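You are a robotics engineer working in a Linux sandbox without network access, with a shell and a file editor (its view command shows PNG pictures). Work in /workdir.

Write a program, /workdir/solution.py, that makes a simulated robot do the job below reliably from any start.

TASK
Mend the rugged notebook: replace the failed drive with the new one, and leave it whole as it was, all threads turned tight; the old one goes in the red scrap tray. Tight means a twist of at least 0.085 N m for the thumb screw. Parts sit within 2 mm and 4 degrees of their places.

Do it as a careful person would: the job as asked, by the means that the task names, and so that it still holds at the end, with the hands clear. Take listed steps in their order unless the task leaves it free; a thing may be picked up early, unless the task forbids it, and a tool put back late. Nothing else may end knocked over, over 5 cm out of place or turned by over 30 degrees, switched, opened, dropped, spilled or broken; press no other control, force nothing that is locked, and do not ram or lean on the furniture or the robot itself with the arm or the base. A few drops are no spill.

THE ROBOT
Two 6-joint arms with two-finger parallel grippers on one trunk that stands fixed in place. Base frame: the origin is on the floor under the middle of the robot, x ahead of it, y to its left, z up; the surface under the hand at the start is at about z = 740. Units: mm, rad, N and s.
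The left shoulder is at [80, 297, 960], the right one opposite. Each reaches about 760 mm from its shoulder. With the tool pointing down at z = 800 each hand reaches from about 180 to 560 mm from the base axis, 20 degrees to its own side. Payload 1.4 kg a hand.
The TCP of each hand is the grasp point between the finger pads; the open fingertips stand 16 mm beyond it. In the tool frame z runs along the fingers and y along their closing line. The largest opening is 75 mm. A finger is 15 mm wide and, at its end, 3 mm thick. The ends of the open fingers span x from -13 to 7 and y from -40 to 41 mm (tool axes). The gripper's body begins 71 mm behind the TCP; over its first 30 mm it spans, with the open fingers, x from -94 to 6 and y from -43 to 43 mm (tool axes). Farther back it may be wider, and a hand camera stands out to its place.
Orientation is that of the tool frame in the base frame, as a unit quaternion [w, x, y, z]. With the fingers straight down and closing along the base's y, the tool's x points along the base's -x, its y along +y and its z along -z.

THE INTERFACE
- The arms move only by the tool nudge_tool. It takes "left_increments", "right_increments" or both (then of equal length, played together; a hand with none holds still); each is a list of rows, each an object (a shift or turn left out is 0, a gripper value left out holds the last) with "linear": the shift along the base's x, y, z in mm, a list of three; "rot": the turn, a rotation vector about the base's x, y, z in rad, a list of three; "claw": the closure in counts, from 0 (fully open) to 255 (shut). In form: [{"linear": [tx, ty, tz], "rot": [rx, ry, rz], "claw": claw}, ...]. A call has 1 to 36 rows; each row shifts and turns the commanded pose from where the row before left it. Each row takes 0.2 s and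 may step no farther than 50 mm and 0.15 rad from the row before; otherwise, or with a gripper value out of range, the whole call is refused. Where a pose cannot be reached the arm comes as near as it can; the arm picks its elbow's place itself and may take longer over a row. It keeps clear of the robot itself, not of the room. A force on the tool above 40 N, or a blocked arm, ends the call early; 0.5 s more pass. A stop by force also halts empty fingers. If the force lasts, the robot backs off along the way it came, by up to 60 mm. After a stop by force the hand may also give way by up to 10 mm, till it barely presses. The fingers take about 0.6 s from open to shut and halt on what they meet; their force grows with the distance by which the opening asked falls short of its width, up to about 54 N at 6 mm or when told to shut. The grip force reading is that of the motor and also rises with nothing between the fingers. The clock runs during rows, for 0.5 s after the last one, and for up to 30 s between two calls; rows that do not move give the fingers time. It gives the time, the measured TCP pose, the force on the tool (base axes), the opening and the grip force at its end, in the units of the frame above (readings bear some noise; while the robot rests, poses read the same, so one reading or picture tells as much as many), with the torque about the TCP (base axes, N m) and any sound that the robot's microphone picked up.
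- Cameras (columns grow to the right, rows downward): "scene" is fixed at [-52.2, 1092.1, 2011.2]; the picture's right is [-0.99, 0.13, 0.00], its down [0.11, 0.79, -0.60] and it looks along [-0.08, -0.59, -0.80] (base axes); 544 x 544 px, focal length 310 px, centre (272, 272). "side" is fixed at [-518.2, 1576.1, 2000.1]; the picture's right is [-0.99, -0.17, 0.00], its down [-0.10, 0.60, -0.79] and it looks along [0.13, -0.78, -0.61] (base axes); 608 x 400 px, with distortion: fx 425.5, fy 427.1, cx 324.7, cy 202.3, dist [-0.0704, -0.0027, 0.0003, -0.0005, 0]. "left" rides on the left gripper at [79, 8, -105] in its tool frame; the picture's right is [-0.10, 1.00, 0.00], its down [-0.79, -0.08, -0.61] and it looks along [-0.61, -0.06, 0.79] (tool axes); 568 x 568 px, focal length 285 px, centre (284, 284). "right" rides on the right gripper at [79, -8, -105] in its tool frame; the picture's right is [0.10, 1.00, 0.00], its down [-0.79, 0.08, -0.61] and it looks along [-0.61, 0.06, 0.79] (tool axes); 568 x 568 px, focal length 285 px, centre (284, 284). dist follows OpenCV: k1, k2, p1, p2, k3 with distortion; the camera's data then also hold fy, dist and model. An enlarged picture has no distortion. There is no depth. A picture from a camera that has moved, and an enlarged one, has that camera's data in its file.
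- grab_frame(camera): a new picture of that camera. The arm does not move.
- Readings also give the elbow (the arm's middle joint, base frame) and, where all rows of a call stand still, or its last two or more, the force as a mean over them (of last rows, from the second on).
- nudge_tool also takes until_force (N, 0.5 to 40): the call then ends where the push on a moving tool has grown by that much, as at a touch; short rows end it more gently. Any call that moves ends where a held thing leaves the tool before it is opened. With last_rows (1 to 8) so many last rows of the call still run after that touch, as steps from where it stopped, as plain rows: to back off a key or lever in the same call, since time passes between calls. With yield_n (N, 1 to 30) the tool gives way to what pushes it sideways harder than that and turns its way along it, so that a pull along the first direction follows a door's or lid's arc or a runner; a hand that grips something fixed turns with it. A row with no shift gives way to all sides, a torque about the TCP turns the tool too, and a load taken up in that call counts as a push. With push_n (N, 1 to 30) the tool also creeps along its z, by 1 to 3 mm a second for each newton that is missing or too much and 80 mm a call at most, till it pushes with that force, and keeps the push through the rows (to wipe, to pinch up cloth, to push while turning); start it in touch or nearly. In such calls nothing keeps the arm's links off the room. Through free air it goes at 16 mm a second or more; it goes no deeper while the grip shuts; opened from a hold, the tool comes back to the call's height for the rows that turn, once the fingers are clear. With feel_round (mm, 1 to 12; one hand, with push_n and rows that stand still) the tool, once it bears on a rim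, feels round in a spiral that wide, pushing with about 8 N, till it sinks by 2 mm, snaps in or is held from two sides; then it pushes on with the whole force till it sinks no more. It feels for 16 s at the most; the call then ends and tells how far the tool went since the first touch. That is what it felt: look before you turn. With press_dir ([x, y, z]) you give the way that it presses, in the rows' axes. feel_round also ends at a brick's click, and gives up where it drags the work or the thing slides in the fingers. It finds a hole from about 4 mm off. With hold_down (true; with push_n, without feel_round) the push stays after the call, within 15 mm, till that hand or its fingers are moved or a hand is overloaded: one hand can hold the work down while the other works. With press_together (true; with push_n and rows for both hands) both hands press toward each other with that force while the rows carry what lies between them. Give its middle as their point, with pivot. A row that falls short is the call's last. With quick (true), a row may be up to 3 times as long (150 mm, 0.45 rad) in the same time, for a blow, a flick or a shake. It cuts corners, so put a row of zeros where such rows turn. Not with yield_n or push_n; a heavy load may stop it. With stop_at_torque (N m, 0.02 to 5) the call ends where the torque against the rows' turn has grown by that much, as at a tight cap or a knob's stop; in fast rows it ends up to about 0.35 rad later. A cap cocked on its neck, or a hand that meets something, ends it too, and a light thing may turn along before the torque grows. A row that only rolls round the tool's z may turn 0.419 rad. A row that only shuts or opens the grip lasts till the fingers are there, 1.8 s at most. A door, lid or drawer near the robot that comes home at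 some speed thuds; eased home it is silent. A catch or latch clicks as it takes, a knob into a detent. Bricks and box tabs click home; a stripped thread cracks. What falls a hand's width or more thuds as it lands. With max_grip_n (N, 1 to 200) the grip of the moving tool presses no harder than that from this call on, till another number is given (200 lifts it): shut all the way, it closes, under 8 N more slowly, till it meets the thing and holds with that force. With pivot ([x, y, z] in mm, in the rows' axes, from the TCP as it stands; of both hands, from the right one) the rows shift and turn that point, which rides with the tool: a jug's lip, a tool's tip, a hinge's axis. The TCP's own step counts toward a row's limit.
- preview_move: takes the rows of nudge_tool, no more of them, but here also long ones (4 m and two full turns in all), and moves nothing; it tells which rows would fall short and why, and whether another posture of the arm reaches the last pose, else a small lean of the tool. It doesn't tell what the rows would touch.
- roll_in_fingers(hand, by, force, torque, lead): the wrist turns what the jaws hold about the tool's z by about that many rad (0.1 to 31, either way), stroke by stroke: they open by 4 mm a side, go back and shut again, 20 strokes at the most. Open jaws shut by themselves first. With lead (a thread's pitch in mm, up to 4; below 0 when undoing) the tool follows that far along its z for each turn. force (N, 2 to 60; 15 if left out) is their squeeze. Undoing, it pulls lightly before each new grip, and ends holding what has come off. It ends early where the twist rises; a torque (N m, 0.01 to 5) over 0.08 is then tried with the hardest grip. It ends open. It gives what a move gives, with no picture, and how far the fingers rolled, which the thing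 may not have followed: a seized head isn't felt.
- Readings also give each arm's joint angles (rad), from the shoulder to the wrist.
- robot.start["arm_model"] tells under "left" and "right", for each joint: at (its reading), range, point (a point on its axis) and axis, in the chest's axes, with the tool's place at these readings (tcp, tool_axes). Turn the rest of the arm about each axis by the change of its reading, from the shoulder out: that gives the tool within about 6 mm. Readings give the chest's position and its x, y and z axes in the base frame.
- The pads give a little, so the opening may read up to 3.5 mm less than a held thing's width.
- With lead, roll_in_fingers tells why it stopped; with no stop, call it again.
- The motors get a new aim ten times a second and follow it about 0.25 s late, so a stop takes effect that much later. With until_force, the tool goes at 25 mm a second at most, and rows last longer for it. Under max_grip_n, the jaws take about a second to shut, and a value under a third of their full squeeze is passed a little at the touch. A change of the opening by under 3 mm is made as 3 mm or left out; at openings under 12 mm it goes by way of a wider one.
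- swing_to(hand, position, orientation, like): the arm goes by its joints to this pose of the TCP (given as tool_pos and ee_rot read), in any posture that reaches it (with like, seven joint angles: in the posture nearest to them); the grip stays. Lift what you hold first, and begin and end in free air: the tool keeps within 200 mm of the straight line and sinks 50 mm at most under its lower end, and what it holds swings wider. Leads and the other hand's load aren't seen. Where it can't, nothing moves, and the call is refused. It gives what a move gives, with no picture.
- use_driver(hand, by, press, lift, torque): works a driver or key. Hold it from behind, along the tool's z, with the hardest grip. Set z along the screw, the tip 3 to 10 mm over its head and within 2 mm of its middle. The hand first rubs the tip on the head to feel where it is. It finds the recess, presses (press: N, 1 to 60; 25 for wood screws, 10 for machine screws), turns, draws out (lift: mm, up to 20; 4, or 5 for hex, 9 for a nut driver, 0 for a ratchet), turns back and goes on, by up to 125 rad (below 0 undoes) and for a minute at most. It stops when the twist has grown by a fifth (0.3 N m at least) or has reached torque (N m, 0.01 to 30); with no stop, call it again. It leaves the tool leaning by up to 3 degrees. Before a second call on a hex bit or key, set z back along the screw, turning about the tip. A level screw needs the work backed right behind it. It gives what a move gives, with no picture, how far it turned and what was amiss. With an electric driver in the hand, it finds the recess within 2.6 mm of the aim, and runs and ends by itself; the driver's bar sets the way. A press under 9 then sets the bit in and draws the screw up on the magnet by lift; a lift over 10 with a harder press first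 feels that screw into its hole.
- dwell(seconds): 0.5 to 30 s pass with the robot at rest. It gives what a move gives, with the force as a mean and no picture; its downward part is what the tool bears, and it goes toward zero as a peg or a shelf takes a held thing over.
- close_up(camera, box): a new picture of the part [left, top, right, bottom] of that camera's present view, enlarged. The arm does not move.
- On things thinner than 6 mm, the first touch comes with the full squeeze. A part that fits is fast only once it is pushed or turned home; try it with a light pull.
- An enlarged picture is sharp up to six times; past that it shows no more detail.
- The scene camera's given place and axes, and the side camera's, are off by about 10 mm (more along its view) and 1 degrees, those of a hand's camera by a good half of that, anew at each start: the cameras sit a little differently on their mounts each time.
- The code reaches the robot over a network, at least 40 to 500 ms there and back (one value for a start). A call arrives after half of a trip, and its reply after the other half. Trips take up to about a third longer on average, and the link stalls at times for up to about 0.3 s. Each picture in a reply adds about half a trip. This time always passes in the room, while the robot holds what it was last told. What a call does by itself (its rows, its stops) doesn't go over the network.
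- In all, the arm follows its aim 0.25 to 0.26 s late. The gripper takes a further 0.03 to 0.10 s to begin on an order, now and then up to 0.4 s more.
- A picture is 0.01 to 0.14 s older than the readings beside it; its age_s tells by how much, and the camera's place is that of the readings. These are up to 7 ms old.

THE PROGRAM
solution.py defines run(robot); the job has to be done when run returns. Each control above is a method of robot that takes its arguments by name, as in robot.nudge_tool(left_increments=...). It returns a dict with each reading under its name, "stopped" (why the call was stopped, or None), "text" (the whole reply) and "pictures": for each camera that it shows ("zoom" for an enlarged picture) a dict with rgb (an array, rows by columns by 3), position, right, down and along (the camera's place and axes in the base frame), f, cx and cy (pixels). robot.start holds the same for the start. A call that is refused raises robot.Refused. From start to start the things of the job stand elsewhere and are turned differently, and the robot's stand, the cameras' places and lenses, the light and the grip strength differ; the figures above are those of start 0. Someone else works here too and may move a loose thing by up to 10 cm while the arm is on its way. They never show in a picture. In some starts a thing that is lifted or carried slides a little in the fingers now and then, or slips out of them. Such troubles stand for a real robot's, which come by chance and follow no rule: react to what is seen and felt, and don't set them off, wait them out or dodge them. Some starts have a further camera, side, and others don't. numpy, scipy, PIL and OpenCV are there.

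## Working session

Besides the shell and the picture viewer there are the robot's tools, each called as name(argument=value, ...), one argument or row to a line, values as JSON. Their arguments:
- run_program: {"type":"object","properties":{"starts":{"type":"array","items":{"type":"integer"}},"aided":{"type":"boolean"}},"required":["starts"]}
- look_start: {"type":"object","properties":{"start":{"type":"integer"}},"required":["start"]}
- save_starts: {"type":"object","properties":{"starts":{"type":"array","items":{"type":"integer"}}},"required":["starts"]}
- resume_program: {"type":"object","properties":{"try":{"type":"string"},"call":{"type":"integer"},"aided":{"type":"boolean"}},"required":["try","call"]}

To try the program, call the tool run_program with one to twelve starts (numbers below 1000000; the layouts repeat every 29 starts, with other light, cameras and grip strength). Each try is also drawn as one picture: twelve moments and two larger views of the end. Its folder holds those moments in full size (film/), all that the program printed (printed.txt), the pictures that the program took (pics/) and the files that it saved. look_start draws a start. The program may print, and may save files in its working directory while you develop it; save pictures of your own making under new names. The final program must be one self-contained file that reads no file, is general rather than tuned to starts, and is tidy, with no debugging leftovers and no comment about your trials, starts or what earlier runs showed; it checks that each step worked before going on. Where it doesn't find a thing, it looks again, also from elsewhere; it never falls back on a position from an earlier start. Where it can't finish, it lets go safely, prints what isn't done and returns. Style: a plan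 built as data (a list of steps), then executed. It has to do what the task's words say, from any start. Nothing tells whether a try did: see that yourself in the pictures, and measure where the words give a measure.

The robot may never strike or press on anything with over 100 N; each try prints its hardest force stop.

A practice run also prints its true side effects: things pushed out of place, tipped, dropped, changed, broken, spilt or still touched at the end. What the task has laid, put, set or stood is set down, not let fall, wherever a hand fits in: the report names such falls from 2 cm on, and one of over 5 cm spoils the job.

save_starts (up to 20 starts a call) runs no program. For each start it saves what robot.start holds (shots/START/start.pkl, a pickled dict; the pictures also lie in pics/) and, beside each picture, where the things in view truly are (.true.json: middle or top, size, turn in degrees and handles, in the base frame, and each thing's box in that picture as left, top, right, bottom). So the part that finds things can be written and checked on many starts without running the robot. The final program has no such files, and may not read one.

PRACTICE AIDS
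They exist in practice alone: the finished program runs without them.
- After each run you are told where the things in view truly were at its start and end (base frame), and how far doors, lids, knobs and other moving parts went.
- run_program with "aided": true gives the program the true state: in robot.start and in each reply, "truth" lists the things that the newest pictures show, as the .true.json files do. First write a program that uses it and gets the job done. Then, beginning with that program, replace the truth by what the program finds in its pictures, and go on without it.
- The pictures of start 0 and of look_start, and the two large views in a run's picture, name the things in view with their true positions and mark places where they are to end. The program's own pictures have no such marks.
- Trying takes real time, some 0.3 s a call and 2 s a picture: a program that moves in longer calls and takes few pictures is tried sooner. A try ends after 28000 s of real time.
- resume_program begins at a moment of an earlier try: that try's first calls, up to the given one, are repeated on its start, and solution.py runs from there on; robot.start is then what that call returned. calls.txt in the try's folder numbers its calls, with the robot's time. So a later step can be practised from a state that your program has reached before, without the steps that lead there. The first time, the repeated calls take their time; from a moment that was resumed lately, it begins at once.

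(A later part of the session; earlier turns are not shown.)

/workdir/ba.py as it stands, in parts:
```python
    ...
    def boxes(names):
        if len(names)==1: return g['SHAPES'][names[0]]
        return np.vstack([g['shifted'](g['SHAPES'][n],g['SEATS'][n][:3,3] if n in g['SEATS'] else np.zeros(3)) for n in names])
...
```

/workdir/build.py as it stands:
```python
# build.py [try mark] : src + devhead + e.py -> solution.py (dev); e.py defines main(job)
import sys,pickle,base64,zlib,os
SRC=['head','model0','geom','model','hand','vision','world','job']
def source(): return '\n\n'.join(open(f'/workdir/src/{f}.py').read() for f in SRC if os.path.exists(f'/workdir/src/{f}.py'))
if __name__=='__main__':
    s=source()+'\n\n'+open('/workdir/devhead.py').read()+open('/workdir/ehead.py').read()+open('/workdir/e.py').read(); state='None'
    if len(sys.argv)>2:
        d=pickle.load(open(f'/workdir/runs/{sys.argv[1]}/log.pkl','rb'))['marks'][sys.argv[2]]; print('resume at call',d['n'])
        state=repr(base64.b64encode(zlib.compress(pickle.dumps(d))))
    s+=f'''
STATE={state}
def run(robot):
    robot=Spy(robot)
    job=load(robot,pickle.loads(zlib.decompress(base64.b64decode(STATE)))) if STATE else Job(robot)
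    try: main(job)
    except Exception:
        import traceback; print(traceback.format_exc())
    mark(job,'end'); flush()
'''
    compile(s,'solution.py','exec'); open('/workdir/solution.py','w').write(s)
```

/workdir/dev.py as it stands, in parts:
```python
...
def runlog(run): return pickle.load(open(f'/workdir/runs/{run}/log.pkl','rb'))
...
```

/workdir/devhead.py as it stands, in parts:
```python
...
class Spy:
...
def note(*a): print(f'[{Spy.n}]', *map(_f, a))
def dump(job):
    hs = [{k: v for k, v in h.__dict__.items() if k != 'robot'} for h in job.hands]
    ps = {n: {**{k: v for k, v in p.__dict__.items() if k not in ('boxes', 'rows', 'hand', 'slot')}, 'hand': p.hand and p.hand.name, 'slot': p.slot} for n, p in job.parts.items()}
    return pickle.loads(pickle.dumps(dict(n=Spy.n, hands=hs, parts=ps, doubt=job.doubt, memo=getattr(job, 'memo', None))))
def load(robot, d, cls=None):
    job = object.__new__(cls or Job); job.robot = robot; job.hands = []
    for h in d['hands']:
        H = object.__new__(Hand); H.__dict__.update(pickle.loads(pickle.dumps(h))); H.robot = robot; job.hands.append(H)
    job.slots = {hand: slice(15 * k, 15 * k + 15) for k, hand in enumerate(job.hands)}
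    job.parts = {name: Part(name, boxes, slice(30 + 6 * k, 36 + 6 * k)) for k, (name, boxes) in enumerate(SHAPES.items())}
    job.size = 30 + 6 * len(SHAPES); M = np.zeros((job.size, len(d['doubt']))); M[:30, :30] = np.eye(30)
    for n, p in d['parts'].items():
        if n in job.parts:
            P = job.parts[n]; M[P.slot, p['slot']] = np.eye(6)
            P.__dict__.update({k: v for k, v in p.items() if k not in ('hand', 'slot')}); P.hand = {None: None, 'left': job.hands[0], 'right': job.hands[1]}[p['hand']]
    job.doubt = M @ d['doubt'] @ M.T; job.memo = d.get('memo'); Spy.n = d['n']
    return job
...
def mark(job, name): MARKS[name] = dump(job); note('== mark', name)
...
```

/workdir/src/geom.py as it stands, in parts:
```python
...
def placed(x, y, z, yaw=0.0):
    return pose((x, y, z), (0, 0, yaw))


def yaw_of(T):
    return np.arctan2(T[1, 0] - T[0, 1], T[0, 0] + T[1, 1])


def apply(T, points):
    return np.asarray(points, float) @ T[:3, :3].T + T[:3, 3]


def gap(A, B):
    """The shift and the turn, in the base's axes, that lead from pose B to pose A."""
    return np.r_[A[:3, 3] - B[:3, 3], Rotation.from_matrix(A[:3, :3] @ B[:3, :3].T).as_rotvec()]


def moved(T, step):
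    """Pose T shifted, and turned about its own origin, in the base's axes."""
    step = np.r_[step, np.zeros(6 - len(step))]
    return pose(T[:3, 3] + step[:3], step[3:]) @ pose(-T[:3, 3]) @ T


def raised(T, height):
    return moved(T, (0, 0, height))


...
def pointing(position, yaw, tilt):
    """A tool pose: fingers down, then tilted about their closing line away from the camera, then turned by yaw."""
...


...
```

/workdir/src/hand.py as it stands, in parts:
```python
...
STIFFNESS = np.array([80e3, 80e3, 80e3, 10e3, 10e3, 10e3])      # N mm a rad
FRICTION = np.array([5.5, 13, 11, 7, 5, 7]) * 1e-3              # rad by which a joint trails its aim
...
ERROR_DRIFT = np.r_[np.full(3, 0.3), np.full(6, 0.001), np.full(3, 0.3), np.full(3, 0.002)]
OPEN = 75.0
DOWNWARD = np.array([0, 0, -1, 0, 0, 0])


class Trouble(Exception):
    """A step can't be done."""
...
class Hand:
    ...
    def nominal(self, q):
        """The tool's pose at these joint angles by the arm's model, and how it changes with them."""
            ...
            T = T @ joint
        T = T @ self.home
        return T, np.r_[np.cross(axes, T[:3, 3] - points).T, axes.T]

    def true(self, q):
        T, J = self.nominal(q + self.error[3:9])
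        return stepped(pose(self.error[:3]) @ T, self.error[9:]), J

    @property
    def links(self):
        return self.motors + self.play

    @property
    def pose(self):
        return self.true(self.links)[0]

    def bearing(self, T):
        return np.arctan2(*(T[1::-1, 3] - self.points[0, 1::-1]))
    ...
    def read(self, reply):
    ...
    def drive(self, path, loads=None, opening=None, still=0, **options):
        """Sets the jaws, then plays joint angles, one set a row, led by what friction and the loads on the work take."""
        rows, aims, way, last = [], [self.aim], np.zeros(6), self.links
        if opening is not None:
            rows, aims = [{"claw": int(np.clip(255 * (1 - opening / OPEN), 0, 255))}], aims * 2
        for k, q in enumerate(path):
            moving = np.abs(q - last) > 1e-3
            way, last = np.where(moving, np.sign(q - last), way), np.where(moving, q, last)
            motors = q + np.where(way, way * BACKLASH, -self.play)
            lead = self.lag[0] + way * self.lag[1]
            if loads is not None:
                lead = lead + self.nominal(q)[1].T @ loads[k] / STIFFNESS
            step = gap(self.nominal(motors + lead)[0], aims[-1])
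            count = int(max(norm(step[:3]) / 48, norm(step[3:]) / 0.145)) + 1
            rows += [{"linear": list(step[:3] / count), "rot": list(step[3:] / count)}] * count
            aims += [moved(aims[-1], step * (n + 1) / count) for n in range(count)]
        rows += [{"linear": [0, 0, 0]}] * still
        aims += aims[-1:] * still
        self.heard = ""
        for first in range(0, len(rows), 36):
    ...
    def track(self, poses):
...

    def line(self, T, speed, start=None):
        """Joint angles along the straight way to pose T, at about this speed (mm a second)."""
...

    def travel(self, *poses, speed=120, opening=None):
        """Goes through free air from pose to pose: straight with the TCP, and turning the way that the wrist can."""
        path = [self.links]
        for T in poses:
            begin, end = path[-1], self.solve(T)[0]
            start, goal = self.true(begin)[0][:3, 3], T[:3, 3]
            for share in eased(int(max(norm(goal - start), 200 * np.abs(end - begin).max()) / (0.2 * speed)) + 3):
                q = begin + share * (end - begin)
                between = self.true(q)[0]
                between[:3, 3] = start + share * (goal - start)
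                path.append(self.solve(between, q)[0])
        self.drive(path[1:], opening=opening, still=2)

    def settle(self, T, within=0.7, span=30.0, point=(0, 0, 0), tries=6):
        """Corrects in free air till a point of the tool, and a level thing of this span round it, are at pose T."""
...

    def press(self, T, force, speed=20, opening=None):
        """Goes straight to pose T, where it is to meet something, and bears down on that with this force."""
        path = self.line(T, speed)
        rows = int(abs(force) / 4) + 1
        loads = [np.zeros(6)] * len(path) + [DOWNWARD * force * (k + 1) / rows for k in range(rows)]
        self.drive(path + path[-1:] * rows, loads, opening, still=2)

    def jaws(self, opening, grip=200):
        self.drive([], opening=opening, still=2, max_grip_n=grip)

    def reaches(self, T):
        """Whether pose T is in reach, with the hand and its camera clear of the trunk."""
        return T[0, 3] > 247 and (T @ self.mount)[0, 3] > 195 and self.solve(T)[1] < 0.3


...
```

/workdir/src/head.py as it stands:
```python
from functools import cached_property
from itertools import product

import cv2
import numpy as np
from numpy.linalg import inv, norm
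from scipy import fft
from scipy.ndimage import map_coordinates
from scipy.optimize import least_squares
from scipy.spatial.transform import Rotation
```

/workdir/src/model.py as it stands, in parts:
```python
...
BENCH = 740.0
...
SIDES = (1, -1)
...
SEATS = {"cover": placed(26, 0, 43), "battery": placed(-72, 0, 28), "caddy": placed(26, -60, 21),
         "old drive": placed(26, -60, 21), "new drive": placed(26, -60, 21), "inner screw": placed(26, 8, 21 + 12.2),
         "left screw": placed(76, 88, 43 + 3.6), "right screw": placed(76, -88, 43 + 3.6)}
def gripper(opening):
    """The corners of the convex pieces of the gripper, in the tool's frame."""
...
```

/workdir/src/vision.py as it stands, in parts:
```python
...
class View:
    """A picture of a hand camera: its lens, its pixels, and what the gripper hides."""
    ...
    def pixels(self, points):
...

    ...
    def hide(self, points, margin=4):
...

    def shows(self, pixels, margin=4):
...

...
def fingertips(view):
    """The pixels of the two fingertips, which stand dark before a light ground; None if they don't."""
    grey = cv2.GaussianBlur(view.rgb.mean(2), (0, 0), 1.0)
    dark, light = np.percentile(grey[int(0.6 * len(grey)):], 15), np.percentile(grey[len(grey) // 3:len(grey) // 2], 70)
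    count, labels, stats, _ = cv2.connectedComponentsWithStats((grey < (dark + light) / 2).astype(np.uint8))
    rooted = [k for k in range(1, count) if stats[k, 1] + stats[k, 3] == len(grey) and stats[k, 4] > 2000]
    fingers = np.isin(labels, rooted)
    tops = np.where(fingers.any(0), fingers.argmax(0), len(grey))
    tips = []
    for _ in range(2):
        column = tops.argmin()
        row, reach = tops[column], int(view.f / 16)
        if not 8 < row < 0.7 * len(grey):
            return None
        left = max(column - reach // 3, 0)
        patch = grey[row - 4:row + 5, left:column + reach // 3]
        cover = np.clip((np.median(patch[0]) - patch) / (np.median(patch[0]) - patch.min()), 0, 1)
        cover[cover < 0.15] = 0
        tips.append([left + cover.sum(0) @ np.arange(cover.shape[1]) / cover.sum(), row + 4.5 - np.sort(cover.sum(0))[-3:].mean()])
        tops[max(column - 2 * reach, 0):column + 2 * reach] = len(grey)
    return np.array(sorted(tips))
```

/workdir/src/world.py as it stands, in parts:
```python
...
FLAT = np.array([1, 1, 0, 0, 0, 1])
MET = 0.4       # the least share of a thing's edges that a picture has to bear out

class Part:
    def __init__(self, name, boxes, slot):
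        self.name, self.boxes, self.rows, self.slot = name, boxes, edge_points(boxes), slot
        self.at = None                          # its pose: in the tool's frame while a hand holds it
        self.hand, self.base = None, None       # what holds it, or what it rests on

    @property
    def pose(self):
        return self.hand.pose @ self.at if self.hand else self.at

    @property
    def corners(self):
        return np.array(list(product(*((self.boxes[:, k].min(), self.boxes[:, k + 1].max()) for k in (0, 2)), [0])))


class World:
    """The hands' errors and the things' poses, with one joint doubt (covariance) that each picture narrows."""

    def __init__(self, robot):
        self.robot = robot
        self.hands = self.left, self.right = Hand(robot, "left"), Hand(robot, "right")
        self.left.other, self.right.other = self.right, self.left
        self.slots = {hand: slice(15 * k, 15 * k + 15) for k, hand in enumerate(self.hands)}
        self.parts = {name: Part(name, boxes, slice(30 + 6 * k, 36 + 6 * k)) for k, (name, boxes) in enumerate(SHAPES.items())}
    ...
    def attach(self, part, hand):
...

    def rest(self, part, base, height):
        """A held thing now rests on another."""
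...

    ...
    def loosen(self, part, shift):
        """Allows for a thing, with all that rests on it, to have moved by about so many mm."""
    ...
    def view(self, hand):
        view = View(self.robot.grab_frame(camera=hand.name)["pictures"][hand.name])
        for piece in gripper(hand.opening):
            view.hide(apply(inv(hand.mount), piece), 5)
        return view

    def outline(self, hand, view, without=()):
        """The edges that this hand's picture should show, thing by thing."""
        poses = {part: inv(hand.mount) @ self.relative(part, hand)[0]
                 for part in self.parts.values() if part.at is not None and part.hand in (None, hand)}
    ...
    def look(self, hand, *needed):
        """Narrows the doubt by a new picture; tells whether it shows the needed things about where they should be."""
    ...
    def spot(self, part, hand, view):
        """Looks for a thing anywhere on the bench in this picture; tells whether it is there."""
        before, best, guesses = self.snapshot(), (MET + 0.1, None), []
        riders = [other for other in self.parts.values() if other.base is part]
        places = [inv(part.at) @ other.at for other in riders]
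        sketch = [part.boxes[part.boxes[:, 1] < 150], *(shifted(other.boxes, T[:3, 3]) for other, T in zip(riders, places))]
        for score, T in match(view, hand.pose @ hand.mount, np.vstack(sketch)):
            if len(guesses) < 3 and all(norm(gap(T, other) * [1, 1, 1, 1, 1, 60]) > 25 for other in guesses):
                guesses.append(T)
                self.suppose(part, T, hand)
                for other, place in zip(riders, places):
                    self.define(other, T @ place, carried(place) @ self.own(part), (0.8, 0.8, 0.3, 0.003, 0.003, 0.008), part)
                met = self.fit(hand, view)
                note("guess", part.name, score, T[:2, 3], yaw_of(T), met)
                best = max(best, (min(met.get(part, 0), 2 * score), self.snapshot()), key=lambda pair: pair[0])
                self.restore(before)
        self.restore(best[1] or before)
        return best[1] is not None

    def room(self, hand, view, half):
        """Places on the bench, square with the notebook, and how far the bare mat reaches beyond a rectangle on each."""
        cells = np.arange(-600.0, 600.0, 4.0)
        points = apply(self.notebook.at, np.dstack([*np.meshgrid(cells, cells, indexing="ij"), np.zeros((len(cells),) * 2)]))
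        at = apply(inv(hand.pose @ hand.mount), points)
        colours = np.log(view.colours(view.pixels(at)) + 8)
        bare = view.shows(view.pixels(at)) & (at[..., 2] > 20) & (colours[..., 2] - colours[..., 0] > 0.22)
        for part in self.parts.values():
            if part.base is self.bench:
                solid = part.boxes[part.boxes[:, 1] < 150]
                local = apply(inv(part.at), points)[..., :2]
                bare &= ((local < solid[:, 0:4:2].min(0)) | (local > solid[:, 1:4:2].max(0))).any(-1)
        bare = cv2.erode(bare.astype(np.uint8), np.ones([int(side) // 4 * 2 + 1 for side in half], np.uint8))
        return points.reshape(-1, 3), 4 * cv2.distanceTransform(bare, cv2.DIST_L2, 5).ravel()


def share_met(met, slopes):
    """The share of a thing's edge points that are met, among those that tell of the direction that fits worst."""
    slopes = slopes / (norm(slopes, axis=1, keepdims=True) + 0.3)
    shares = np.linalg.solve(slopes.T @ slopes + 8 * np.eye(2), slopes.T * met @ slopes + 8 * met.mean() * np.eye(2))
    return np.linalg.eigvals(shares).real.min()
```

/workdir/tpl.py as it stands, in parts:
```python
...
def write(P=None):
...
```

```bash
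cd /workdir && python - <<'EOF'
w=open('src/world.py').read()
a=w.index("    def room(self"); b=w.index("def share_met")
w=w[:a]+'''    def bare(self, hand, view):
        """A grid of points on the bench, square with the notebook, and which of them this picture shows as bare mat."""
        cells = np.arange(-600.0, 600.0, CELL)
        points = apply(self.notebook.at, np.dstack([*np.meshgrid(cells, cells), np.zeros((len(cells),) * 2)]))
        at = apply(inv(hand.pose @ hand.mount), points)
        colours = np.log(view.colours(view.pixels(at)) + 8)
        bare = view.shows(view.pixels(at)) & (at[..., 2] > 20) & (colours[..., 2] - colours[..., 0] > 0.22)
        for part in self.parts.values():
            if part.base is not None:
                local = apply(inv(part.at), points)
                bare &= ((local < part.corners[0]) | (local > part.corners[-1]))[..., :2].any(-1)
        return points, bare.astype(np.uint8)


'''+w[b:]
w=w.replace('''MET = 0.4 ''','''CELL = 4.0      # mm from point to point of the map of the bench
MET = 0.4 ''')
w=w.replace('''        self.hand, self.base = None, None       # what holds it, or what it rests on
''','''        self.hand, self.base = None, None       # what holds it, or what it rests on
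        self.body = boxes[boxes[:, 1] < 150] if name == "notebook" else boxes
        self.corners = np.array(list(product(*((self.body[:, k].min(), self.body[:, k + 1].max()) for k in (0, 2)), [0])))
''')
a=w.index("    @property\n    def corners"); b=w.index("class World")
w=w[:a].rstrip()+"\n\n\n"+w[b:]
w=w.replace("part.boxes[part.boxes[:, 1] < 150], *(shifted","part.body, *(shifted")
w=w.replace('''            view.hide(apply(inv(hand.mount), piece), 5)
''','''            view.hide(apply(inv(hand.mount), piece), 5)
        for piece in gripper(hand.other.opening):
            piece = apply(inv(hand.pose @ hand.mount) @ hand.other.pose, piece)
            if piece[:, 2].min() > 10:
                view.hide(piece, 12)
''')
open('src/world.py','w').write(w)
h=open('src/hand.py').read()
h=h.replace('''                between[:3, 3] = start + share * (goal - start)
''','''                between[:3, 3] = start + share * (goal - start)
                between[0, 3] += max(TRUNK - (between @ self.mount)[0, 3], 0)
''')
h=h.replace("(T @ self.mount)[0, 3] > 195","(T @ self.mount)[0, 3] > TRUNK").replace("T[0, 3] > 247","T[0, 3] > TRUNK + 52")
h=h.replace("OPEN = 75.0\n","OPEN = 75.0\nTRUNK = 195.0       # how far ahead the hand's camera has to stay\n")
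h=h.replace('''            rows, aims = [{"claw": int(np.clip(255 * (1 - opening / OPEN), 0, 255))}], aims * 2''','''            rows, aims = [{"claw": int(np.clip(255 * (1 - opening / OPEN), 0, 255))}] * 2, aims * 3''')
h=h.replace("self.drive([], opening=opening, still=2, max_grip_n=grip)","self.drive([], opening=opening, still=1, max_grip_n=grip)")
open('src/hand.py','w').write(h)
d=open('devhead.py').read()
d=d.replace("if k != 'robot'}","if k not in ('robot', 'other')}")
d=d.replace("if k not in ('boxes', 'rows', 'hand', 'slot')}, 'hand': p.hand and p.hand.name,","if k not in ('boxes', 'rows', 'hand', 'slot', 'base', 'body', 'corners')}, 'base': p.base and p.base.name, 'hand': p.hand and p.hand.name,")
d=d.replace("if k not in ('hand', 'slot')}); P.hand","if k not in ('hand', 'slot', 'base')}); P.base = job.parts.get(p.get('base')); P.hand")
d=d.replace("    job.doubt = M @","    job.left, job.right = job.hands; job.left.other, job.right.other = job.right, job.left; job.bench, job.notebook = job.parts['bench'], job.parts['notebook']\n    job.doubt = M @")
open('devhead.py','w').write(d)
EOF
cat > src/job.py <<'EOF'
# ---------------------------------------------------------------- the skills

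QUARTER = np.pi / 2
DRIVE_GRIPS = (0, 0, 10.8), [(-QUARTER, 5.2), (QUARTER, 5.2), (0, 22), (np.pi, 22)]
GRIPS = {   # the spot that the fingertips reach down to; for each way of taking the thing, the hand's yaw and the width
    "battery": ((0, 0, 19.8), [(-QUARTER, 51.6), (QUARTER, 51.6)]),
    "cover": ((0, 0, 4.8), [(-QUARTER, 11.6), (QUARTER, 11.6)]),
    "caddy": ((0, -39.4, 13.2), [(0, 5), (np.pi, 5)]),
    "old drive": DRIVE_GRIPS, "new drive": DRIVE_GRIPS}
ENTRY = {"battery": 18.5, "cover": 5.5, "caddy": 10, "new drive": 6.5}      # how far over its seat a part first meets it
HOLDS = {"battery": (-20, -105, 46.6), "old drive": (-25, -132, 46)}        # where the other hand holds the notebook down
SCREWS = {"cover": ("left screw", "right screw"), "caddy": ("inner screw",)}
PITCH, THREAD, HEAD = 0.7, 5.0, 12.8        # of a thumb screw: mm a turn, how far it runs in, its width in the jaws
LEFT_AREA, RIGHT_AREA = (-60, 230), (-140, -220)    # beside the notebook: where parts wait, where they change hands
SAFE = BENCH + 75

Site = namedtuple("Site", "base at")


def pinching(spot, yaw, tilt):
    """The tool pose whose fingertips reach down to a spot and close on what stands on it."""
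    T = pointing((0, 0, 0), yaw, tilt)
    T[:3, 3] = np.array(spot) - [*apply(T, (0.5, 0, 12.5))[:2], apply(T, [(6, 0, 16), (-6, 0, 16)])[:, 2].min()]
    return T


def require(fact, complaint):
    if not fact:
        raise Trouble(complaint)


class Job(World):

    # -- getting about

    def held(self, hand):
        return next((part for part in self.parts.values() if part.hand is hand), None)

    def fly(self, hand, T, opening=None):
        """Goes to pose T over everything that stands on the bench."""
        part = self.held(hand)
        low = apply(part.at, part.corners) if part else np.array([(0, 0, 20)])
        ends = [raised(end, max(SAFE - apply(end, low)[:, 2].min(), 0)) for end in (hand.pose, T)]
        stops = [stop for stop, before in zip([*ends, T], [hand.pose, *ends]) if norm(gap(stop, before) * [1, 1, 1, 99, 99, 99]) > 2]
        if opening is not None and hand.pose[2, 3] < ends[0][2, 3] - 2:
            hand.travel(stops.pop(0))
        hand.travel(*stops, speed=110 if part else 170, opening=opening)

    def retire(self, hand):
        """Takes a hand out of the other's way."""
        T = pointing((310, 420 * hand.side, 980), 0, 0.2)
        if norm(gap(T, hand.pose)[:3]) > 30:
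            self.fly(hand, T)

    def align(self, hand, aim, within, *needed, **where):
        """Looks and corrects in turn till the tool is at the pose that aim() gives."""
        for _ in range(4):
            before = aim()
            require(self.look(hand, *needed), "I don't see the " + " and the ".join(part.name for part in needed))
            was = hand.links
            miss = hand.settle(aim(), within, **where)
            note("  align", miss, gap(aim(), hand.pose) * DEG)
            if np.abs(hand.links - was).max() < 0.01 and norm(gap(aim(), before)[:3]) < 1:
                return

    # -- finding

    def calibrate(self, hand):
        """Finds how the camera truly sits on the gripper, from the fingertips before the wall."""
        for height, tilt in ((1080, 1.15), (1120, 1.25), (1150, 1.05)):
            hand.travel(pointing((380, 300 * hand.side, height), 0, tilt), speed=200)
            rays, tips = [], []
            for opening in (25, OPEN):
                hand.drive([], opening=opening, still=3)
                view = View(self.robot.close_up(camera=hand.name, box=[150, 130, 430, 410])["pictures"]["zoom"])
                rays += [view.rays(pixel)[:2] for pixel in fingertips(view)]
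                tips += [(6, side * (hand.opening / 2 + 1.57), 15.5) for side in (-1, 1)]

            def misses(step):
                at = apply(inv(moved(hand.mount, step)), tips)
                return np.r_[1400 * (at[:, :2] / at[:, 2:] - rays).ravel(), step[:3] / 6, step[3:] / 0.01]

            fit = least_squares(misses, np.zeros(6)) if len(rays) == len(tips) else None
            note("calibrate", fit and fit.cost, fit and fit.x * DEG)
            if fit and fit.cost < 20:
                hand.mount = moved(hand.mount, fit.x)
                return
        raise Trouble(f"I don't see the {hand.name} fingertips")

    def overlook(self, hand, place, height=240):
        """Takes a picture from high over a place on the bench."""
        self.retire(hand.other)
        self.fly(hand, pointing((max(place[0] - 30, 285), place[1], BENCH + height), 0, 0.05), OPEN)
        return self.view(hand)

    def find(self, part, hand, place):
        """Looks for a thing round a place, from one side after the other."""
        for offset in ((0, 0), (70, 0), (0, 110), (0, -110), (-70, 0), (120, 100), (120, -100)):
            if self.spot(part, hand, self.overlook(hand, np.add(place[:2], offset))):
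                return
        raise Trouble(f"I don't find the {part.name}")

    def survey(self):
        for hand in self.hands:
            self.calibrate(hand)
        self.notebook.at = pose()
        for name in ("cover", "battery", *SCREWS["cover"]):
            self.seat(self.parts[name])
        self.find(self.notebook, self.left, (410, 190))
        for hand, place, yaw, tilt in ((self.left, (-10, 0, 160), 0, 0.2), (self.left, (0, 20, 120), -QUARTER, 0.25),
                                       (self.right, (-100, -130, 190), 0.7, 0.3), (self.right, (-40, -120, 110), 0.7, 0.7)):
            self.retire(hand.other)
            self.fly(hand, self.notebook.at @ pointing(place, yaw, tilt), OPEN)
            require(self.look(hand, self.notebook), "I don't see the notebook")

    def sites(self, hand, area, shape, yaws):
        """Free places on the bench for a thing of this shape, those nearest to an area first."""
        middle = apply(self.notebook.at, (*area, 0))
        points, bare = self.bare(hand, self.overlook(hand, middle + (0, 50 * hand.side, 0)))
        found = []
        for yaw in yaws:
            outline = apply(placed(0, 0, 0, yaw), shape.corners + 12 * np.sign(shape.corners))[:, :2] / CELL + 40
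            kernel = cv2.fillConvexPoly(np.zeros((81, 81), np.uint8), cv2.convexHull(np.round(outline).astype(np.int32)), 1)
            free = points[::3, ::3][cv2.erode(bare, kernel)[::3, ::3] > 0]
            found += [(norm(at - middle), placed(*at[:2], 0, yaw + yaw_of(self.notebook.at))) for at in free]
        note("sites", len(found))
        return [Site(self.bench, T) for _, T in sorted(found, key=lambda pair: pair[0])[:150]]

    # -- taking and putting

    def grips(self, part, hand, T, tilts=(0.25, 0.35, 0.45)):
        """The ways (the tool's pose on the thing, the width) in which a hand can hold a thing that is at pose T."""
        spot, ways = GRIPS[part.name]
        for tilt, (yaw, width) in product(tilts, ways):
            if self.reaches(hand, T @ pinching(spot, yaw, tilt)):
                yield pinching(spot, yaw, tilt), width

    def reaches(self, hand, T):
        return hand.reaches(T) and hand.reaches(raised(T, 70))

    def route(self, part, hand, sites, start=None, **how):
        """The grip, its width and the first of these sites to which a hand can take a thing; None if there is none."""
        grips = list(self.grips(part, hand, part.at if start is None else start, **how))
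        for site, (grip, width) in product(sites, grips):
            if self.reaches(hand, site.base.at @ site.at @ grip):
                return grip, width, site
        return None

    def grasp(self, part, hand, grip, width):
        self.retire(hand.other)
        self.fly(hand, raised(part.at @ grip, 60), OPEN)
        needed = part.base if part.base is self.notebook else part
        if not self.look(hand, needed):
            self.find(needed, hand, needed.at[:3, 3])
            raise Trouble(f"the {needed.name} has been moved")
        hand.travel(raised(part.at @ grip, 20), speed=70)
        self.align(hand, lambda: raised(part.at @ grip, 18), 1.0, needed)
        hand.press(part.at @ grip, 1, 25, width + 12)
        note("  at grip", gap(hand.pose, part.at @ grip) * DEG, hand.force)
        hand.jaws(0)
        note("  shut", hand.opening, gap(hand.pose, part.at @ grip) * DEG)
        require(-3.5 < hand.opening - width < 1.5, f"the fingers have missed the {part.name}")
        self.attach(part, hand)
        self.look(hand)

    def lift(self, part):
        """Lifts a thing that should be free, and doesn't force one that isn't."""
        hand, start = part.hand, part.hand.pose
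        hand.drive(hand.line(raised(start, 14), 20), DOWNWARD * 0, still=2)
        note("  lifted", gap(hand.pose, start) * DEG, hand.force)
        require(hand.pose[2, 3] > start[2, 3] + 4, f"the {part.name} doesn't come up")
        hand.drive(hand.line(raised(start, 35), 40), DOWNWARD * 0, still=1)
        hand.expect_load()

    def pull(self, part):
        """Pulls a clipped part straight up, while the other hand holds the notebook down."""
        hand, other, spot = part.hand, part.hand.other, HOLDS[part.name]
        hold = pinching(spot, other.bearing(self.notebook.at @ pose(spot)) - yaw_of(self.notebook.at), 0.7)
        self.fly(other, raised(self.notebook.at @ hold, 30), OPEN)
        self.look(other)
        other.travel(raised(self.notebook.at @ hold, 8), speed=50, opening=0)
        other.settle(raised(self.notebook.at @ hold, 6), 2)
        other.press(self.notebook.at @ hold, 20)
        note("  holding", gap(other.pose, self.notebook.at @ hold) * DEG, other.force)
        start = hand.pose
        hand.drive(hand.line(raised(start, 65), 25), DOWNWARD * 0, still=2)
        note("  pulled", gap(hand.pose, start) * DEG, hand.force, hand.heard)
        require(hand.pose[2, 3] > start[2, 3] + 40, f"the {part.name} doesn't come out")
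        hand.expect_load()
        other.press(self.notebook.at @ hold, 0, start=20)
        self.retire(other)
        self.loosen(self.notebook, 1)

    def release(self, part):
        hand = part.hand
        hand.jaws(hand.opening + 13)
        hand.expect_load()
        hand.drive(hand.line(raised(hand.pose, 30), 50), still=1)

    def put(self, part, site):
        """Sets a held thing down."""
        hand = part.hand

        def aim(height):
            return raised(site.base.at @ site.at, height) @ inv(part.at)

        self.fly(hand, aim(35))
        require(self.look(hand, part), f"I don't see the {part.name} in the hand")
        hand.travel(aim(10), speed=50)
        self.look(hand)
        hand.settle(aim(8), 2, point=part.at[:3, 3])
        hand.press(aim(0), 2)
        note("  put", gap(hand.pose, aim(0)) * DEG, hand.force)
        self.rest(part, site.base, site.at[2, 3])
        self.release(hand)
        hand.travel(raised(hand.pose, 25), opening=OPEN)
        require(self.look(hand, part), f"I don't see the {part.name} where I have put it")

    def release(self, hand):
        hand.jaws(hand.opening + 13)
        hand.expect_load()
        hand.drive(hand.line(raised(hand.pose, 25), 50), still=1)

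    def offset(self, part):
        """How far a part lies beside its seat, and how high over it its highest corner is."""
        T = inv(self.notebook.at @ SEATS[part.name]) @ part.pose
        note("  offset", gap(T, pose()) * DEG, apply(T, part.corners)[:, 2])
        return norm(T[:2, 3]), apply(T, part.corners)[:, 2].max()

    def insert(self, part):
        """Lowers a held part into its seat."""
        hand, entry = part.hand, ENTRY[part.name]

        def aim(height):
            return raised(self.notebook.at @ SEATS[part.name], height) @ inv(part.at)

        self.fly(hand, aim(entry + 25))
        require(self.look(hand, part, self.notebook), f"I don't see the {part.name} over the notebook")
        mark(self, "over " + part.name)
        for _ in range(6):
            hand.travel(aim(entry + 4), speed=40)
            self.align(hand, lambda: aim(entry + 3), 0.7, part, span=np.abs(part.corners).max(), point=part.at[:3, 3])
            hand.press(aim(max(entry - 4, 0)), 1, 15)
            self.look(hand)
            if self.offset(part)[1] > entry - 1.5:
                continue
            hand.press(aim(0), 3, 15)
            self.look(hand)
            if self.offset(part)[1] < 3:
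                return aim
        raise Trouble(f"the {part.name} doesn't go into its seat")

    def click(self, part, aim):
        """Presses a clip-in part home."""
        hand, before = part.hand, 3
        for force in (10, 16, 22, 28):
            hand.press(aim(0), force, start=before)
            note("  pressed", force, gap(hand.pose, aim(0)) * DEG, hand.force, hand.heard)
            before = force
            if hand.heard:
                break
        hand.press(aim(0), 0, start=before)
        start = hand.pose
        hand.press(aim(0), -5)
        note("  tried", gap(hand.pose, start) * DEG, hand.force)
        hand.press(aim(0), 0, start=-5)

    # -- screws

    def stroke(self, hand, seat):
        """The tilt, and the yaws from and to, with which the hand turns a screw farthest in one stroke."""
        bearing, best = hand.bearing(seat) - yaw_of(seat), (0,)
        for tilt in (0.25, 0.35, 0.45, 0.55, 0.65, 0.72):
            ends = []
            for way in SIDES:
                yaws = bearing + way * np.arange(0, 1.55, 0.1)
                ends += list(takewhile(lambda yaw: hand.reaches(seat @ pinching((0, 0, 12), yaw, tilt)), yaws))[-1:]
            if ends:
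                best = max(best, (ends[0] - ends[1] - 1.5 * tilt, tilt, ends[1], ends[0]))
        require(best[0] > 0, "a screw is out of reach")
        return best[1:]

    def work(self, screw, way):
        """Turns a thumb screw, stroke by stroke: out till it is free (way 1), or in till it is tight (way -1)."""
        hand = self.left
        self.retire(self.right)
        tilt, *ends = self.stroke(hand, self.notebook.at @ SEATS[screw.name])
        begin, end = ends[::way]
        note("stroke", tilt, begin, end)

        def grip(yaw, height):
            return self.notebook.at @ SEATS[screw.name] @ pinching((0, 0, 1 + height), yaw, tilt)

        def arc(first, last, height, hop=0):
            shares = np.linspace(0, 1, int(abs(last - first) / 0.14) + 2)[1:]
            return hand.track(grip(first + (last - first) * s, height + hop * abs(np.sin(np.pi * s)) ** 0.5) for s in shares)

        def inspect(*yaws):
            self.seat(screw, THREAD / 2, (0.7, 0.7, 3, 0.05, 0.05, 0.01))
            for yaw in yaws:
                hand.travel(grip(yaw, 24), speed=170, opening=50)
                seen = self.look(hand, screw)
            note("  screw", gap(screw.at, self.notebook.at @ SEATS[screw.name]) * DEG, truths())
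            require(seen, f"I don't see the {screw.name}")
            return (inv(self.notebook.at @ SEATS[screw.name]) @ screw.at)[2, 3]

        def turn(height, squeeze):
            hand.drive(arc(begin, end, height), DOWNWARD * (1 - way) * 0.75, 0, still=1, max_grip_n=squeeze)
            width, twist = hand.opening, hand.torque[2]
            note("  turn", height, width, twist, gap(hand.pose, grip(end, height))[:3])
            require(abs(width - HEAD) < 2, f"the fingers have missed the {screw.name}")
            hand.drive(arc(end, begin, height, 3), opening=26, still=1)
            return twist

        self.fly(hand, grip(end, 24), 50)
        height = np.clip(inspect(end, begin), 0, THREAD)
        strokes = int(((THREAD - height if way > 0 else height) / PITCH + 0.5) * 2 * np.pi / abs(end - begin)) + 1
        hand.settle(grip(begin, 20), 1.2)
        hand.drive(hand.line(grip(begin, height), 30), opening=26, still=1)
        twists = []
        for count in range(strokes):
            height = np.clip(height + (end - begin) / 2 / np.pi * PITCH, 0, THREAD)
            twists.append(turn(height, 200 if way > 0 and count == 0 else 22))
        if way < 0:
            free, tight = np.median(twists[:5]), 0
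            for _ in range(10):
                tight = tight + 1 if turn(0, 200) > free + 0.1 else 0
                if tight == 2:
                    break
            require(tight == 2, f"the {screw.name} doesn't get tight")
        hand.drive(hand.line(grip(begin, 24), 50), still=1)
        height = inspect(begin, end)
        require(height > THREAD - 1.5 if way > 0 else height < 1.5, f"the {screw.name} hasn't run its whole way")

    # -- the steps of the plan

    def undo(self, name):
        self.work(self.parts[name], 1)

    def tighten(self, name):
        self.work(self.parts[name], -1)

    def remove(self, name, *bared):
        """Takes a part out of the notebook and sets it down on the left; the cover, with its screws, on the battery."""
        part, hand, battery = self.parts[name], self.left, self.parts["battery"]
        if name == "cover":
            sites = [Site(battery, placed(0, 0, battery.boxes[0, 5]))]
        else:
            sites = self.sites(hand, LEFT_AREA, self.parts["cover"] if part is battery else part, (QUARTER, 0))
        route = self.route(part, hand, sites)
        require(route, f"I find no place for the {name}")
        grip, width, site = route
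        note("route", width, gap(grip, pointing((0, 0, 0), 0, 0)), site.at[:3, 3], yaw_of(site.at))
        self.grasp(part, hand, grip, width)
        for screw in SCREWS.get(name, ()):
            self.parts[screw].at = self.parts[screw].base = None
        for other in bared:
            self.seat(self.parts[other])
        (self.pull if name in HOLDS else self.lift)(part)
        self.put(part, site)

    def fit_in(self, name, *hidden):
        """Takes a part from the bench and fits it into its seat."""
        part, hand = self.parts[name], self.left
        route = self.route(part, hand, [Site(self.notebook, SEATS[name])])
        require(route, f"I can't reach the {name}")
        self.grasp(part, hand, *route[:2])
        self.lift(part)
        aim = self.insert(part)
        if name not in SCREWS:
            self.click(part, aim)
        self.rest(part, self.notebook, SEATS[name][2, 3])
        self.release(hand)
        hand.travel(raised(hand.pose, 25), opening=OPEN)
        self.loosen(self.notebook, 0.5)
        require(self.look(hand, part), f"I don't see the {name} in its seat")
        beside, over = self.offset(part)
        require(beside < 2 and over < 2, f"the {name} doesn't sit in its place")

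    def fetch(self, name):
        """Finds a thing on the right, and puts it where the left hand can take it to its seat."""
        part, seat = self.parts[name], [Site(self.notebook, SEATS[name])]
        self.find(part, self.right, apply(self.notebook.at, (*RIGHT_AREA, 0)) - (0, 60, 0))
        if not self.route(part, self.left, seat):
            sites = self.sites(self.right, RIGHT_AREA, part, np.arange(-1.5, 0.6, 0.5), part)
            self.carry(part, self.right, (site for site in sites if self.route(part, self.left, seat, site.base.at @ site.at)))

    def carry(self, part, hand, sites, **how):
        route = self.route(part, hand, sites, **how)
        require(route, f"I find no way for the {part.name}")
        grip, width, site = route
        note("route", width, gap(grip, pointing((0, 0, 0), 0, 0)), site.at[:3, 3], yaw_of(site.at))
        self.grasp(part, hand, grip, width)
        self.lift(part)
        self.put(part, site)

    def scrap(self, name):
        """Hands a thing over to the right by way of the bench, and puts it in the tray."""
        part, tray, tilts = self.parts[name], self.parts["tray"], (0.25, 0.45, 0.6, 0.7, 0.8, 0.87)
        self.find(tray, self.right, apply(self.notebook.at, (60, -300, 0)))
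        spots = [Site(tray, placed(x, y, 4, yaw)) for x, y in ((0, 0), (-11, -14), (11, 14)) for yaw in (0, np.pi)]
        if not self.route(part, self.right, spots, tilts=tilts):
            sites = self.sites(self.right, RIGHT_AREA, part, np.arange(-1.5, 1.6, 0.5), part)
            self.carry(part, self.left, (site for site in sites if self.route(part, self.right, spots, site.base.at @ site.at, tilts=tilts)))
        self.carry(part, self.right, spots, tilts=tilts)


PLAN = [
    ("find the notebook", Job.survey),
    ("take out the battery", Job.remove, "battery"),
    ("undo the cover's left screw", Job.undo, "left screw"),
    ("undo the cover's right screw", Job.undo, "right screw"),
    ("take off the cover", Job.remove, "cover", "old drive", "caddy", "inner screw"),
    ("undo the caddy's screw", Job.undo, "inner screw"),
    ("take off the caddy", Job.remove, "caddy"),
    ("take out the failed drive", Job.remove, "old drive"),
    ("fetch the new drive", Job.fetch, "new drive"),
    ("fit the new drive", Job.fit_in, "new drive"),
    ("scrap the failed drive", Job.scrap, "old drive"),
    ("fit the caddy", Job.fit_in, "caddy"),
    ("tighten the caddy's screw", Job.tighten, "inner screw"),
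    ("fit the cover", Job.fit_in, "cover"),
    ("tighten the cover's left screw", Job.tighten, "left screw"),
    ("tighten the cover's right screw", Job.tighten, "right screw"),
    ("fit the battery", Job.fit_in, "battery"),
]
EOF
python - <<'EOF'
import re
j=open('/workdir/src/job.py').read()
a=j.index("    def release(self, part):"); b=j.index("    def put(self")
j=j[:a]+j[b:]
j=j.replace("def sites(self, hand, area, shape, yaws):","def sites(self, hand, area, shape, yaws, leaving=None):")
j=j.replace("""        found = []
        for yaw in yaws:
            outline""","""        found = []
        if leaving:
            bare[leaving.covers(points, 10)] = 1
        for yaw in yaws:
            outline""")
j=j.replace("for site, (grip, width) in product(sites, grips):\n            if self.reaches(hand, site.base.at @ site.at @ grip):\n                return grip, width, site",
"for site in sites if grips else ():\n            for grip, width in grips:\n                if self.reaches(hand, site.base.at @ site.at @ grip):\n                    return grip, width, site")
open('/workdir/src/job.py','w').write(j)
w=open('/workdir/src/world.py').read()
w=w.replace('''                local = apply(inv(part.at), points)
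                bare &= ((local < part.corners[0]) | (local > part.corners[-1]))[..., :2].any(-1)
''','''                bare &= ~part.covers(points)
''')
w=w.replace('''if self.hand else self.at

''','''if self.hand else self.at

    def covers(self, points, margin=0):
        local = apply(inv(self.at), points)
        return ((local > self.corners[0] - margin) & (local < self.corners[-1] + margin))[..., :2].all(-1)

''',1)
open('/workdir/src/world.py','w').write(w)
h=open('/workdir/src/hand.py').read()
h=h.replace('''            if loads is not None:
                lead = lead + self.nominal(q)[1].T @ loads[k] / STIFFNESS''','''            if loads is not None:
                lead = lead + self.nominal(q)[1].T @ np.broadcast_to(loads, (len(path), 6))[k] / STIFFNESS''')
a=h.index("    def press(self"); b=h.index("    def jaws(self")
h=h[:a]+'''    def press(self, T, force, speed=20, opening=None, start=0):
        """Goes straight to pose T, where it is to meet something, and bears down on that: from one force to another."""
        path = self.line(T, speed)
        forces = np.linspace(start, force, int(abs(force - start) / 3) + 2)[1:]
        self.drive(path + path[-1:] * len(forces), np.outer([start] * len(path) + list(forces), DOWNWARD), opening, still=2)

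    def expect_load(self):
        """Allows for the arm to sag otherwise from now on."""
        self.lag_doubt[0] += (1.5 * FRICTION) ** 2

'''+h[b:]
open('/workdir/src/hand.py','w').write(h)
v=open('/workdir/src/vision.py').read()
v=v.replace("light ground; None if they don't.","light ground; none if they don't.").replace("            return None\n        left = max","            return []\n        left = max")
open('/workdir/src/vision.py','w').write(v)
hd=open('/workdir/src/head.py').read()
hd=hd.replace("from functools","from collections import namedtuple\nfrom functools").replace("import product","import product, takewhile")
open('/workdir/src/head.py','w').write(hd)
EOF
cat > ehead.py <<'EOF'
DEG=np.array([1,1,1,57.3,57.3,57.3])
def last(): return Spy.log[-1][3]
def truths(*names):
    for l in Spy.log[::-1]:
        if l[1]=='grab_frame':
            return [(t['name'],t['centre'],t['yaw'],t['tilt']) for t in l[3].get('truth',[]) if 'centre' in t and any(n in t['name'] for n in names or ('screw',)) and 'block' not in t['name'] and 'driver' not in t['name']]
def steps(job,first,stop=99):
    for k,(text,action,*args) in list(enumerate(PLAN))[first:stop]:
        t=time.process_time(); action(job,*args); note('#### done',k,text,'cpu',time.process_time()-t,'time',[l[3]['time_s'] for l in Spy.log if 'time_s' in l[3]][-1],truths('drive','caddy','cover','battery','rugged')); mark(job,str(k))
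EOF
cat > e.py <<'EOF'
def main(job):
    steps(job,0,2)
EOF
python build.py
```

```text
(no output)
```

run_program(
  starts=[1],
  aided=true,
)

```text
start 1: the program ran to its end; ended at 86 s after 40 calls; force stops 0; side effects: wl cover is still touched; wl battery is still touched; picture: runs/027_start1/film.png
truly, at the start (base frame, mm): service cover middle [461.0, 165.0, 789.0], turned -90.0 degrees; drive middle [290.0, -130.0, 750.0], turned -110.0 degrees; clip-in battery middle [373.0, 165.0, 782.0], turned -90.0 degrees; thumb screw middle [511.0, 253.0, 786.0], turned -90.0 degrees; thumb screw middle [511.0, 77.0, 786.0], turned -90.0 degrees; red scrap tray top [548.0, -148.0, 744.0], turned -107.0 degrees; rugged notebook middle [435.0, 165.0, 771.0], turned -90.0 degrees; screw block middle [410.0, -100.0, 748.0], turned -90.0 degrees; steel thumb nut middle [281.0, -365.0, 757.0], turned 90.0 degrees; cooler clip middle [329.0, -365.0, 762.0], turned -90.0 degrees; red scrap tray middle [548.0, -148.0, 752.0], turned -107.0 degrees; notebook leaflet middle [678.0, 206.0, 873.0], turned -90.0 degrees; cooler clip middle [329.0, -410.0, 762.0], turned -90.0 degrees
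truly, at the end (base frame, mm): service cover middle [461.0, 165.0, 789.0], turned -90.0 degrees; drive middle [290.0, -130.0, 750.0], turned -110.0 degrees; clip-in battery middle [356.0, 181.0, 814.0], turned -89.0 degrees; thumb screw middle [511.0, 253.0, 786.0], turned -90.0 degrees; thumb screw middle [511.0, 77.0, 786.0], turned -90.0 degrees; red scrap tray top [548.0, -148.0, 744.0], turned -107.0 degrees; rugged notebook middle [435.0, 165.0, 771.0], turned -90.0 degrees; screw block middle [410.0, -100.0, 748.0], turned -90.0 degrees; red scrap tray middle [548.0, -148.0, 752.0], turned -107.0 degrees; notebook leaflet middle [678.0, 206.0, 873.0], turned -90.0 degrees; cooler clip middle [329.0, -365.0, 762.0], turned -90.0 degrees
ok:0.22 cover:0.00 battery:0.52
[13] guess notebook 0.32 [415.58 152.18] 0.31 notebook:0.14 cover:0.14 battery:0.05 left screw:0.00
[15] look notebook:0.98 cover:1.00 battery:0.46
[17] look notebook:0.80 cover:0.76 battery:0.40 left screw:1.00
[17]   without notebook:0.72 cover:0.76 left screw:1.00
[20] look notebook:0.74 cover:1.00 battery:0.93 left screw:1.00
[22] look notebook:0.69 cover:0.97 battery:0.51 right screw:0.89
[22] #### done 0 find the notebook cpu 3.53 time 46.00 [('service cover', [461.0, 165.0, 789.0], -90.0, 0), ('drive', [290.0, -130.0, 750.0], -110.0, 0), ('clip-in battery', [373.0, 165.0, 782.0], -90.0, 0), ('rugged notebook', [435.0, 165.0, 771.0], -90.0, 0)]
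[22] == mark 0
[25] sites 42
[25] route 51.60 [-0.    2.61 36.79 -0.2  -0.2  -1.56] [385.52 407.07   0.  ] 1.58
[27] look notebook:0.92 cover:0.97 battery:0.76 right screw:1.00
[29] look notebook:0.72 cover:0.95 battery:0.78 right screw:1.00
[30]   align 0.33 [-0.26  0.16  0.11  0.   -0.4  -0.05]
[31]   at grip [-1.35  0.71 -0.61  0.12  0.21  0.01] [-1.45  0.27  2.56]
[32]   shut 51.70 [-0.28  1.08 -0.68  0.34 -0.1  -0.01]
[33] look notebook:0.81 cover:0.91 battery:0.77 right screw:1.00
[34] blocked [ 16.21  33.85  -2.65 -66.87  -5.02  18.54]
[35] look notebook:0.62 cover:0.95 left screw:1.00 right screw:0.95
[39]   holding [-0.81 -6.   -3.9  -1.39  0.83 -0.45] [-3.61 -3.   22.41]
[40] EXTRA heard:pop
[40]   pulled [-14.96  14.17  35.09   4.71   4.4    0.91] [  3.18  -1.69 -19.92] pop
Traceback (most recent call last):
  File "solution.py", line 1319, in run
    try: main(job)
         ~~~~^^^^^
  File "solution.py", line 1313, in main
    steps(job,0,2)
    ~~~~~^^^^^^^^^
  File "solution.py", line 1311, in steps
    t=time.process_time(); action(job,*args); note('#### done',k,text,'cpu',time.process_time()-t,'time',[l[3]['time_s'] for l in Spy.log if 'time_s' in l[3]][-1],truths('drive','caddy','cover','battery','rugged')); mark(job,str(k))
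                           ~~~~~~^^^^^^^^^^^
  File "solution.py", line 1187, in remove
    (self.pull if name in HOLDS else self.lift)(part)
    ~~~~~~~~~~~~~~~~~~~~~~~~~~~~~~~~~~~~~~~~~~~^^^^^^
  File "solution.py", line 1022, in pull
    require(hand.pose[2, 3] > start[2, 3] + 40, f"the {part.name} doesn't come out")
    ~~~~~~~^^^^^^^^^^^^^^^^^^^^^^^^^^^^^^^^^^^^^^^^^^^^^^^^^^^^^^^^^^^^^^^^^^^^^^^^^
  File "solution.py", line 860, in require
    raise Trouble(complaint)
<run_path>.Trouble: the battery doesn't come out

[40] == mark end
```

```bash
cd /workdir && head -8 runs/027_start1/printed.txt | cut -c1-200; python - <<'EOF'
exec(open('/workdir/dev.py').read())
L=runlog('027_start1')
for l in L['log'][32:]:
    print(l[0],l[1],{k:(len(v) if isinstance(v,list) else v) for k,v in l[2].items()},l[3]['text'][:60] if l[1]!='nudge_tool' else '',{k:v for k,v in l[3].items() if 'reach' in k or 'short' in k})
    if l[1]=='nudge_tool': print('   ',l[3]['left_tool_pos'],l[3]['right_tool_pos'],l[3]['left_elbow'],l[3]['right_elbow'],l[3]['right_joint angles'])
print(L['log'][-1][3]['text'])
EOF
ls runs/027_start1/film
```

```text
[5] calibrate 1.94 [-7.54 -3.8   6.86  0.03 -0.07  0.16]
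[10] calibrate 2.87 [-3.28 -0.31  9.77  0.    0.05 -0.57]
[13] guess notebook 0.65 [435.58 157.18] 0.00 notebook:0.88 cover:1.00 battery:0.67 left screw:1.00
[13] guess notebook 0.32 [295.58 157.18] -3.14 notebook:0.22 cover:0.00 battery:0.52
[13] guess notebook 0.32 [415.58 152.18] 0.31 notebook:0.14 cover:0.14 battery:0.05 left screw:0.00
[15] look notebook:0.98 cover:1.00 battery:0.46
[17] look notebook:0.80 cover:0.76 battery:0.40 left screw:1.00
[17]   without notebook:0.72 cover:0.76 left screw:1.00
33 grab_frame {'camera': 'left'} taken {}
34 nudge_tool {'right_increments': 22}  {}
    [361.9, 163.4, 803.5] [412.1, 35.5, 833.6] [172.0, 250.0, 1203.2] [179.9, -187.0, 1180.1] [0.757, 0.583, 0.0, 1.745, 0.202, 1.552, -0.023]
35 grab_frame {'camera': 'right'} taken {}
36 nudge_tool {'right_increments': 10}  {}
    [361.8, 163.3, 803.6] [409.8, 50.9, 805.0] [172.0, 250.0, 1203.2] [189.0, -173.2, 1170.1] [0.778, 0.653, 0.0, 1.777, 0.066, 1.543, -0.003]
37 nudge_tool {'right_increments': 3}  {}
    [361.8, 163.3, 803.6] [414.1, 51.8, 807.1] [172.0, 250.0, 1203.2] [189.0, -174.0, 1170.2] [0.775, 0.653, 0.0, 1.775, 0.051, 1.548, -0.003]
38 nudge_tool {'right_increments': 3}  {}
    [361.8, 163.3, 803.6] [412.7, 48.6, 805.4] [172.0, 250.0, 1203.2] [189.0, -174.0, 1170.2] [0.773, 0.653, 0.0, 1.775, 0.065, 1.55, -0.003]
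39 nudge_tool {'right_increments': 13}  {}
    [362.0, 163.3, 803.5] [413.0, 43.2, 792.2] [172.0, 250.0, 1203.2] [195.0, -171.0, 1165.1] [0.764, 0.684, 0.0, 1.77, 0.07, 1.548, -0.005]
40 nudge_tool {'left_increments': 16}  {}
    [346.7, 177.7, 838.7] [409.8, 50.9, 792.5] [159.2, 254.8, 1208.9] [195.1, -169.9, 1163.9] [0.766, 0.688, 0.0, 1.77, 0.051, 1.511, 0.003]
time_s: 85.6
left_tool_pos: [346.7, 177.7, 838.7]
left_ee_rot: [0.039, 0.693, 0.715, -0.088]
left_contact_force: [2.0, -1.7, -19.2]
left_mean force: [3.18, -1.69, -19.92]
left_torque: [1.3, 0.9, 0.23]
left_opening: 51.7
left_grasp_force: 52.9
left_joint angles: [0.426, 0.342, 0.0, 1.988, 0.798, 1.379, -1.112]
left_elbow: [159.2, 254.8, 1208.9]
right_tool_pos: [409.8, 50.9, 792.5]
right_ee_rot: [0.277, -0.362, 0.878, 0.142]
right_contact_force: [-3.6, -1.9, 20.8]
right_mean force: [-3.61, -1.85, 21.21]
right_torque: [0.2, -0.34, 0.01]
right_opening: 0.0
right_grasp_force: 40.5
right_joint angles: [0.766, 0.688, 0.0, 1.77, 0.051, 1.511, 0.003]
right_elbow: [195.1, -169.9, 1163.9]
left joints allow a turn about the tool's z of: [0.873, -3.316]
chest position: [0.1, -0.2, 959.9]
chest axes: [[1.0, 0.0, 0.0], [0.0, 1.0, 0.0001], [0.0, -0.0001, 1.0]]
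heard: pop
00_0s.png
01_5s.png
02_19s.png
03_27s.png
04_32s.png
05_38s.png
06_51s.png
07_59s.png
08_66s.png
09_73s.png
10_86s.png
11_86s.png
```

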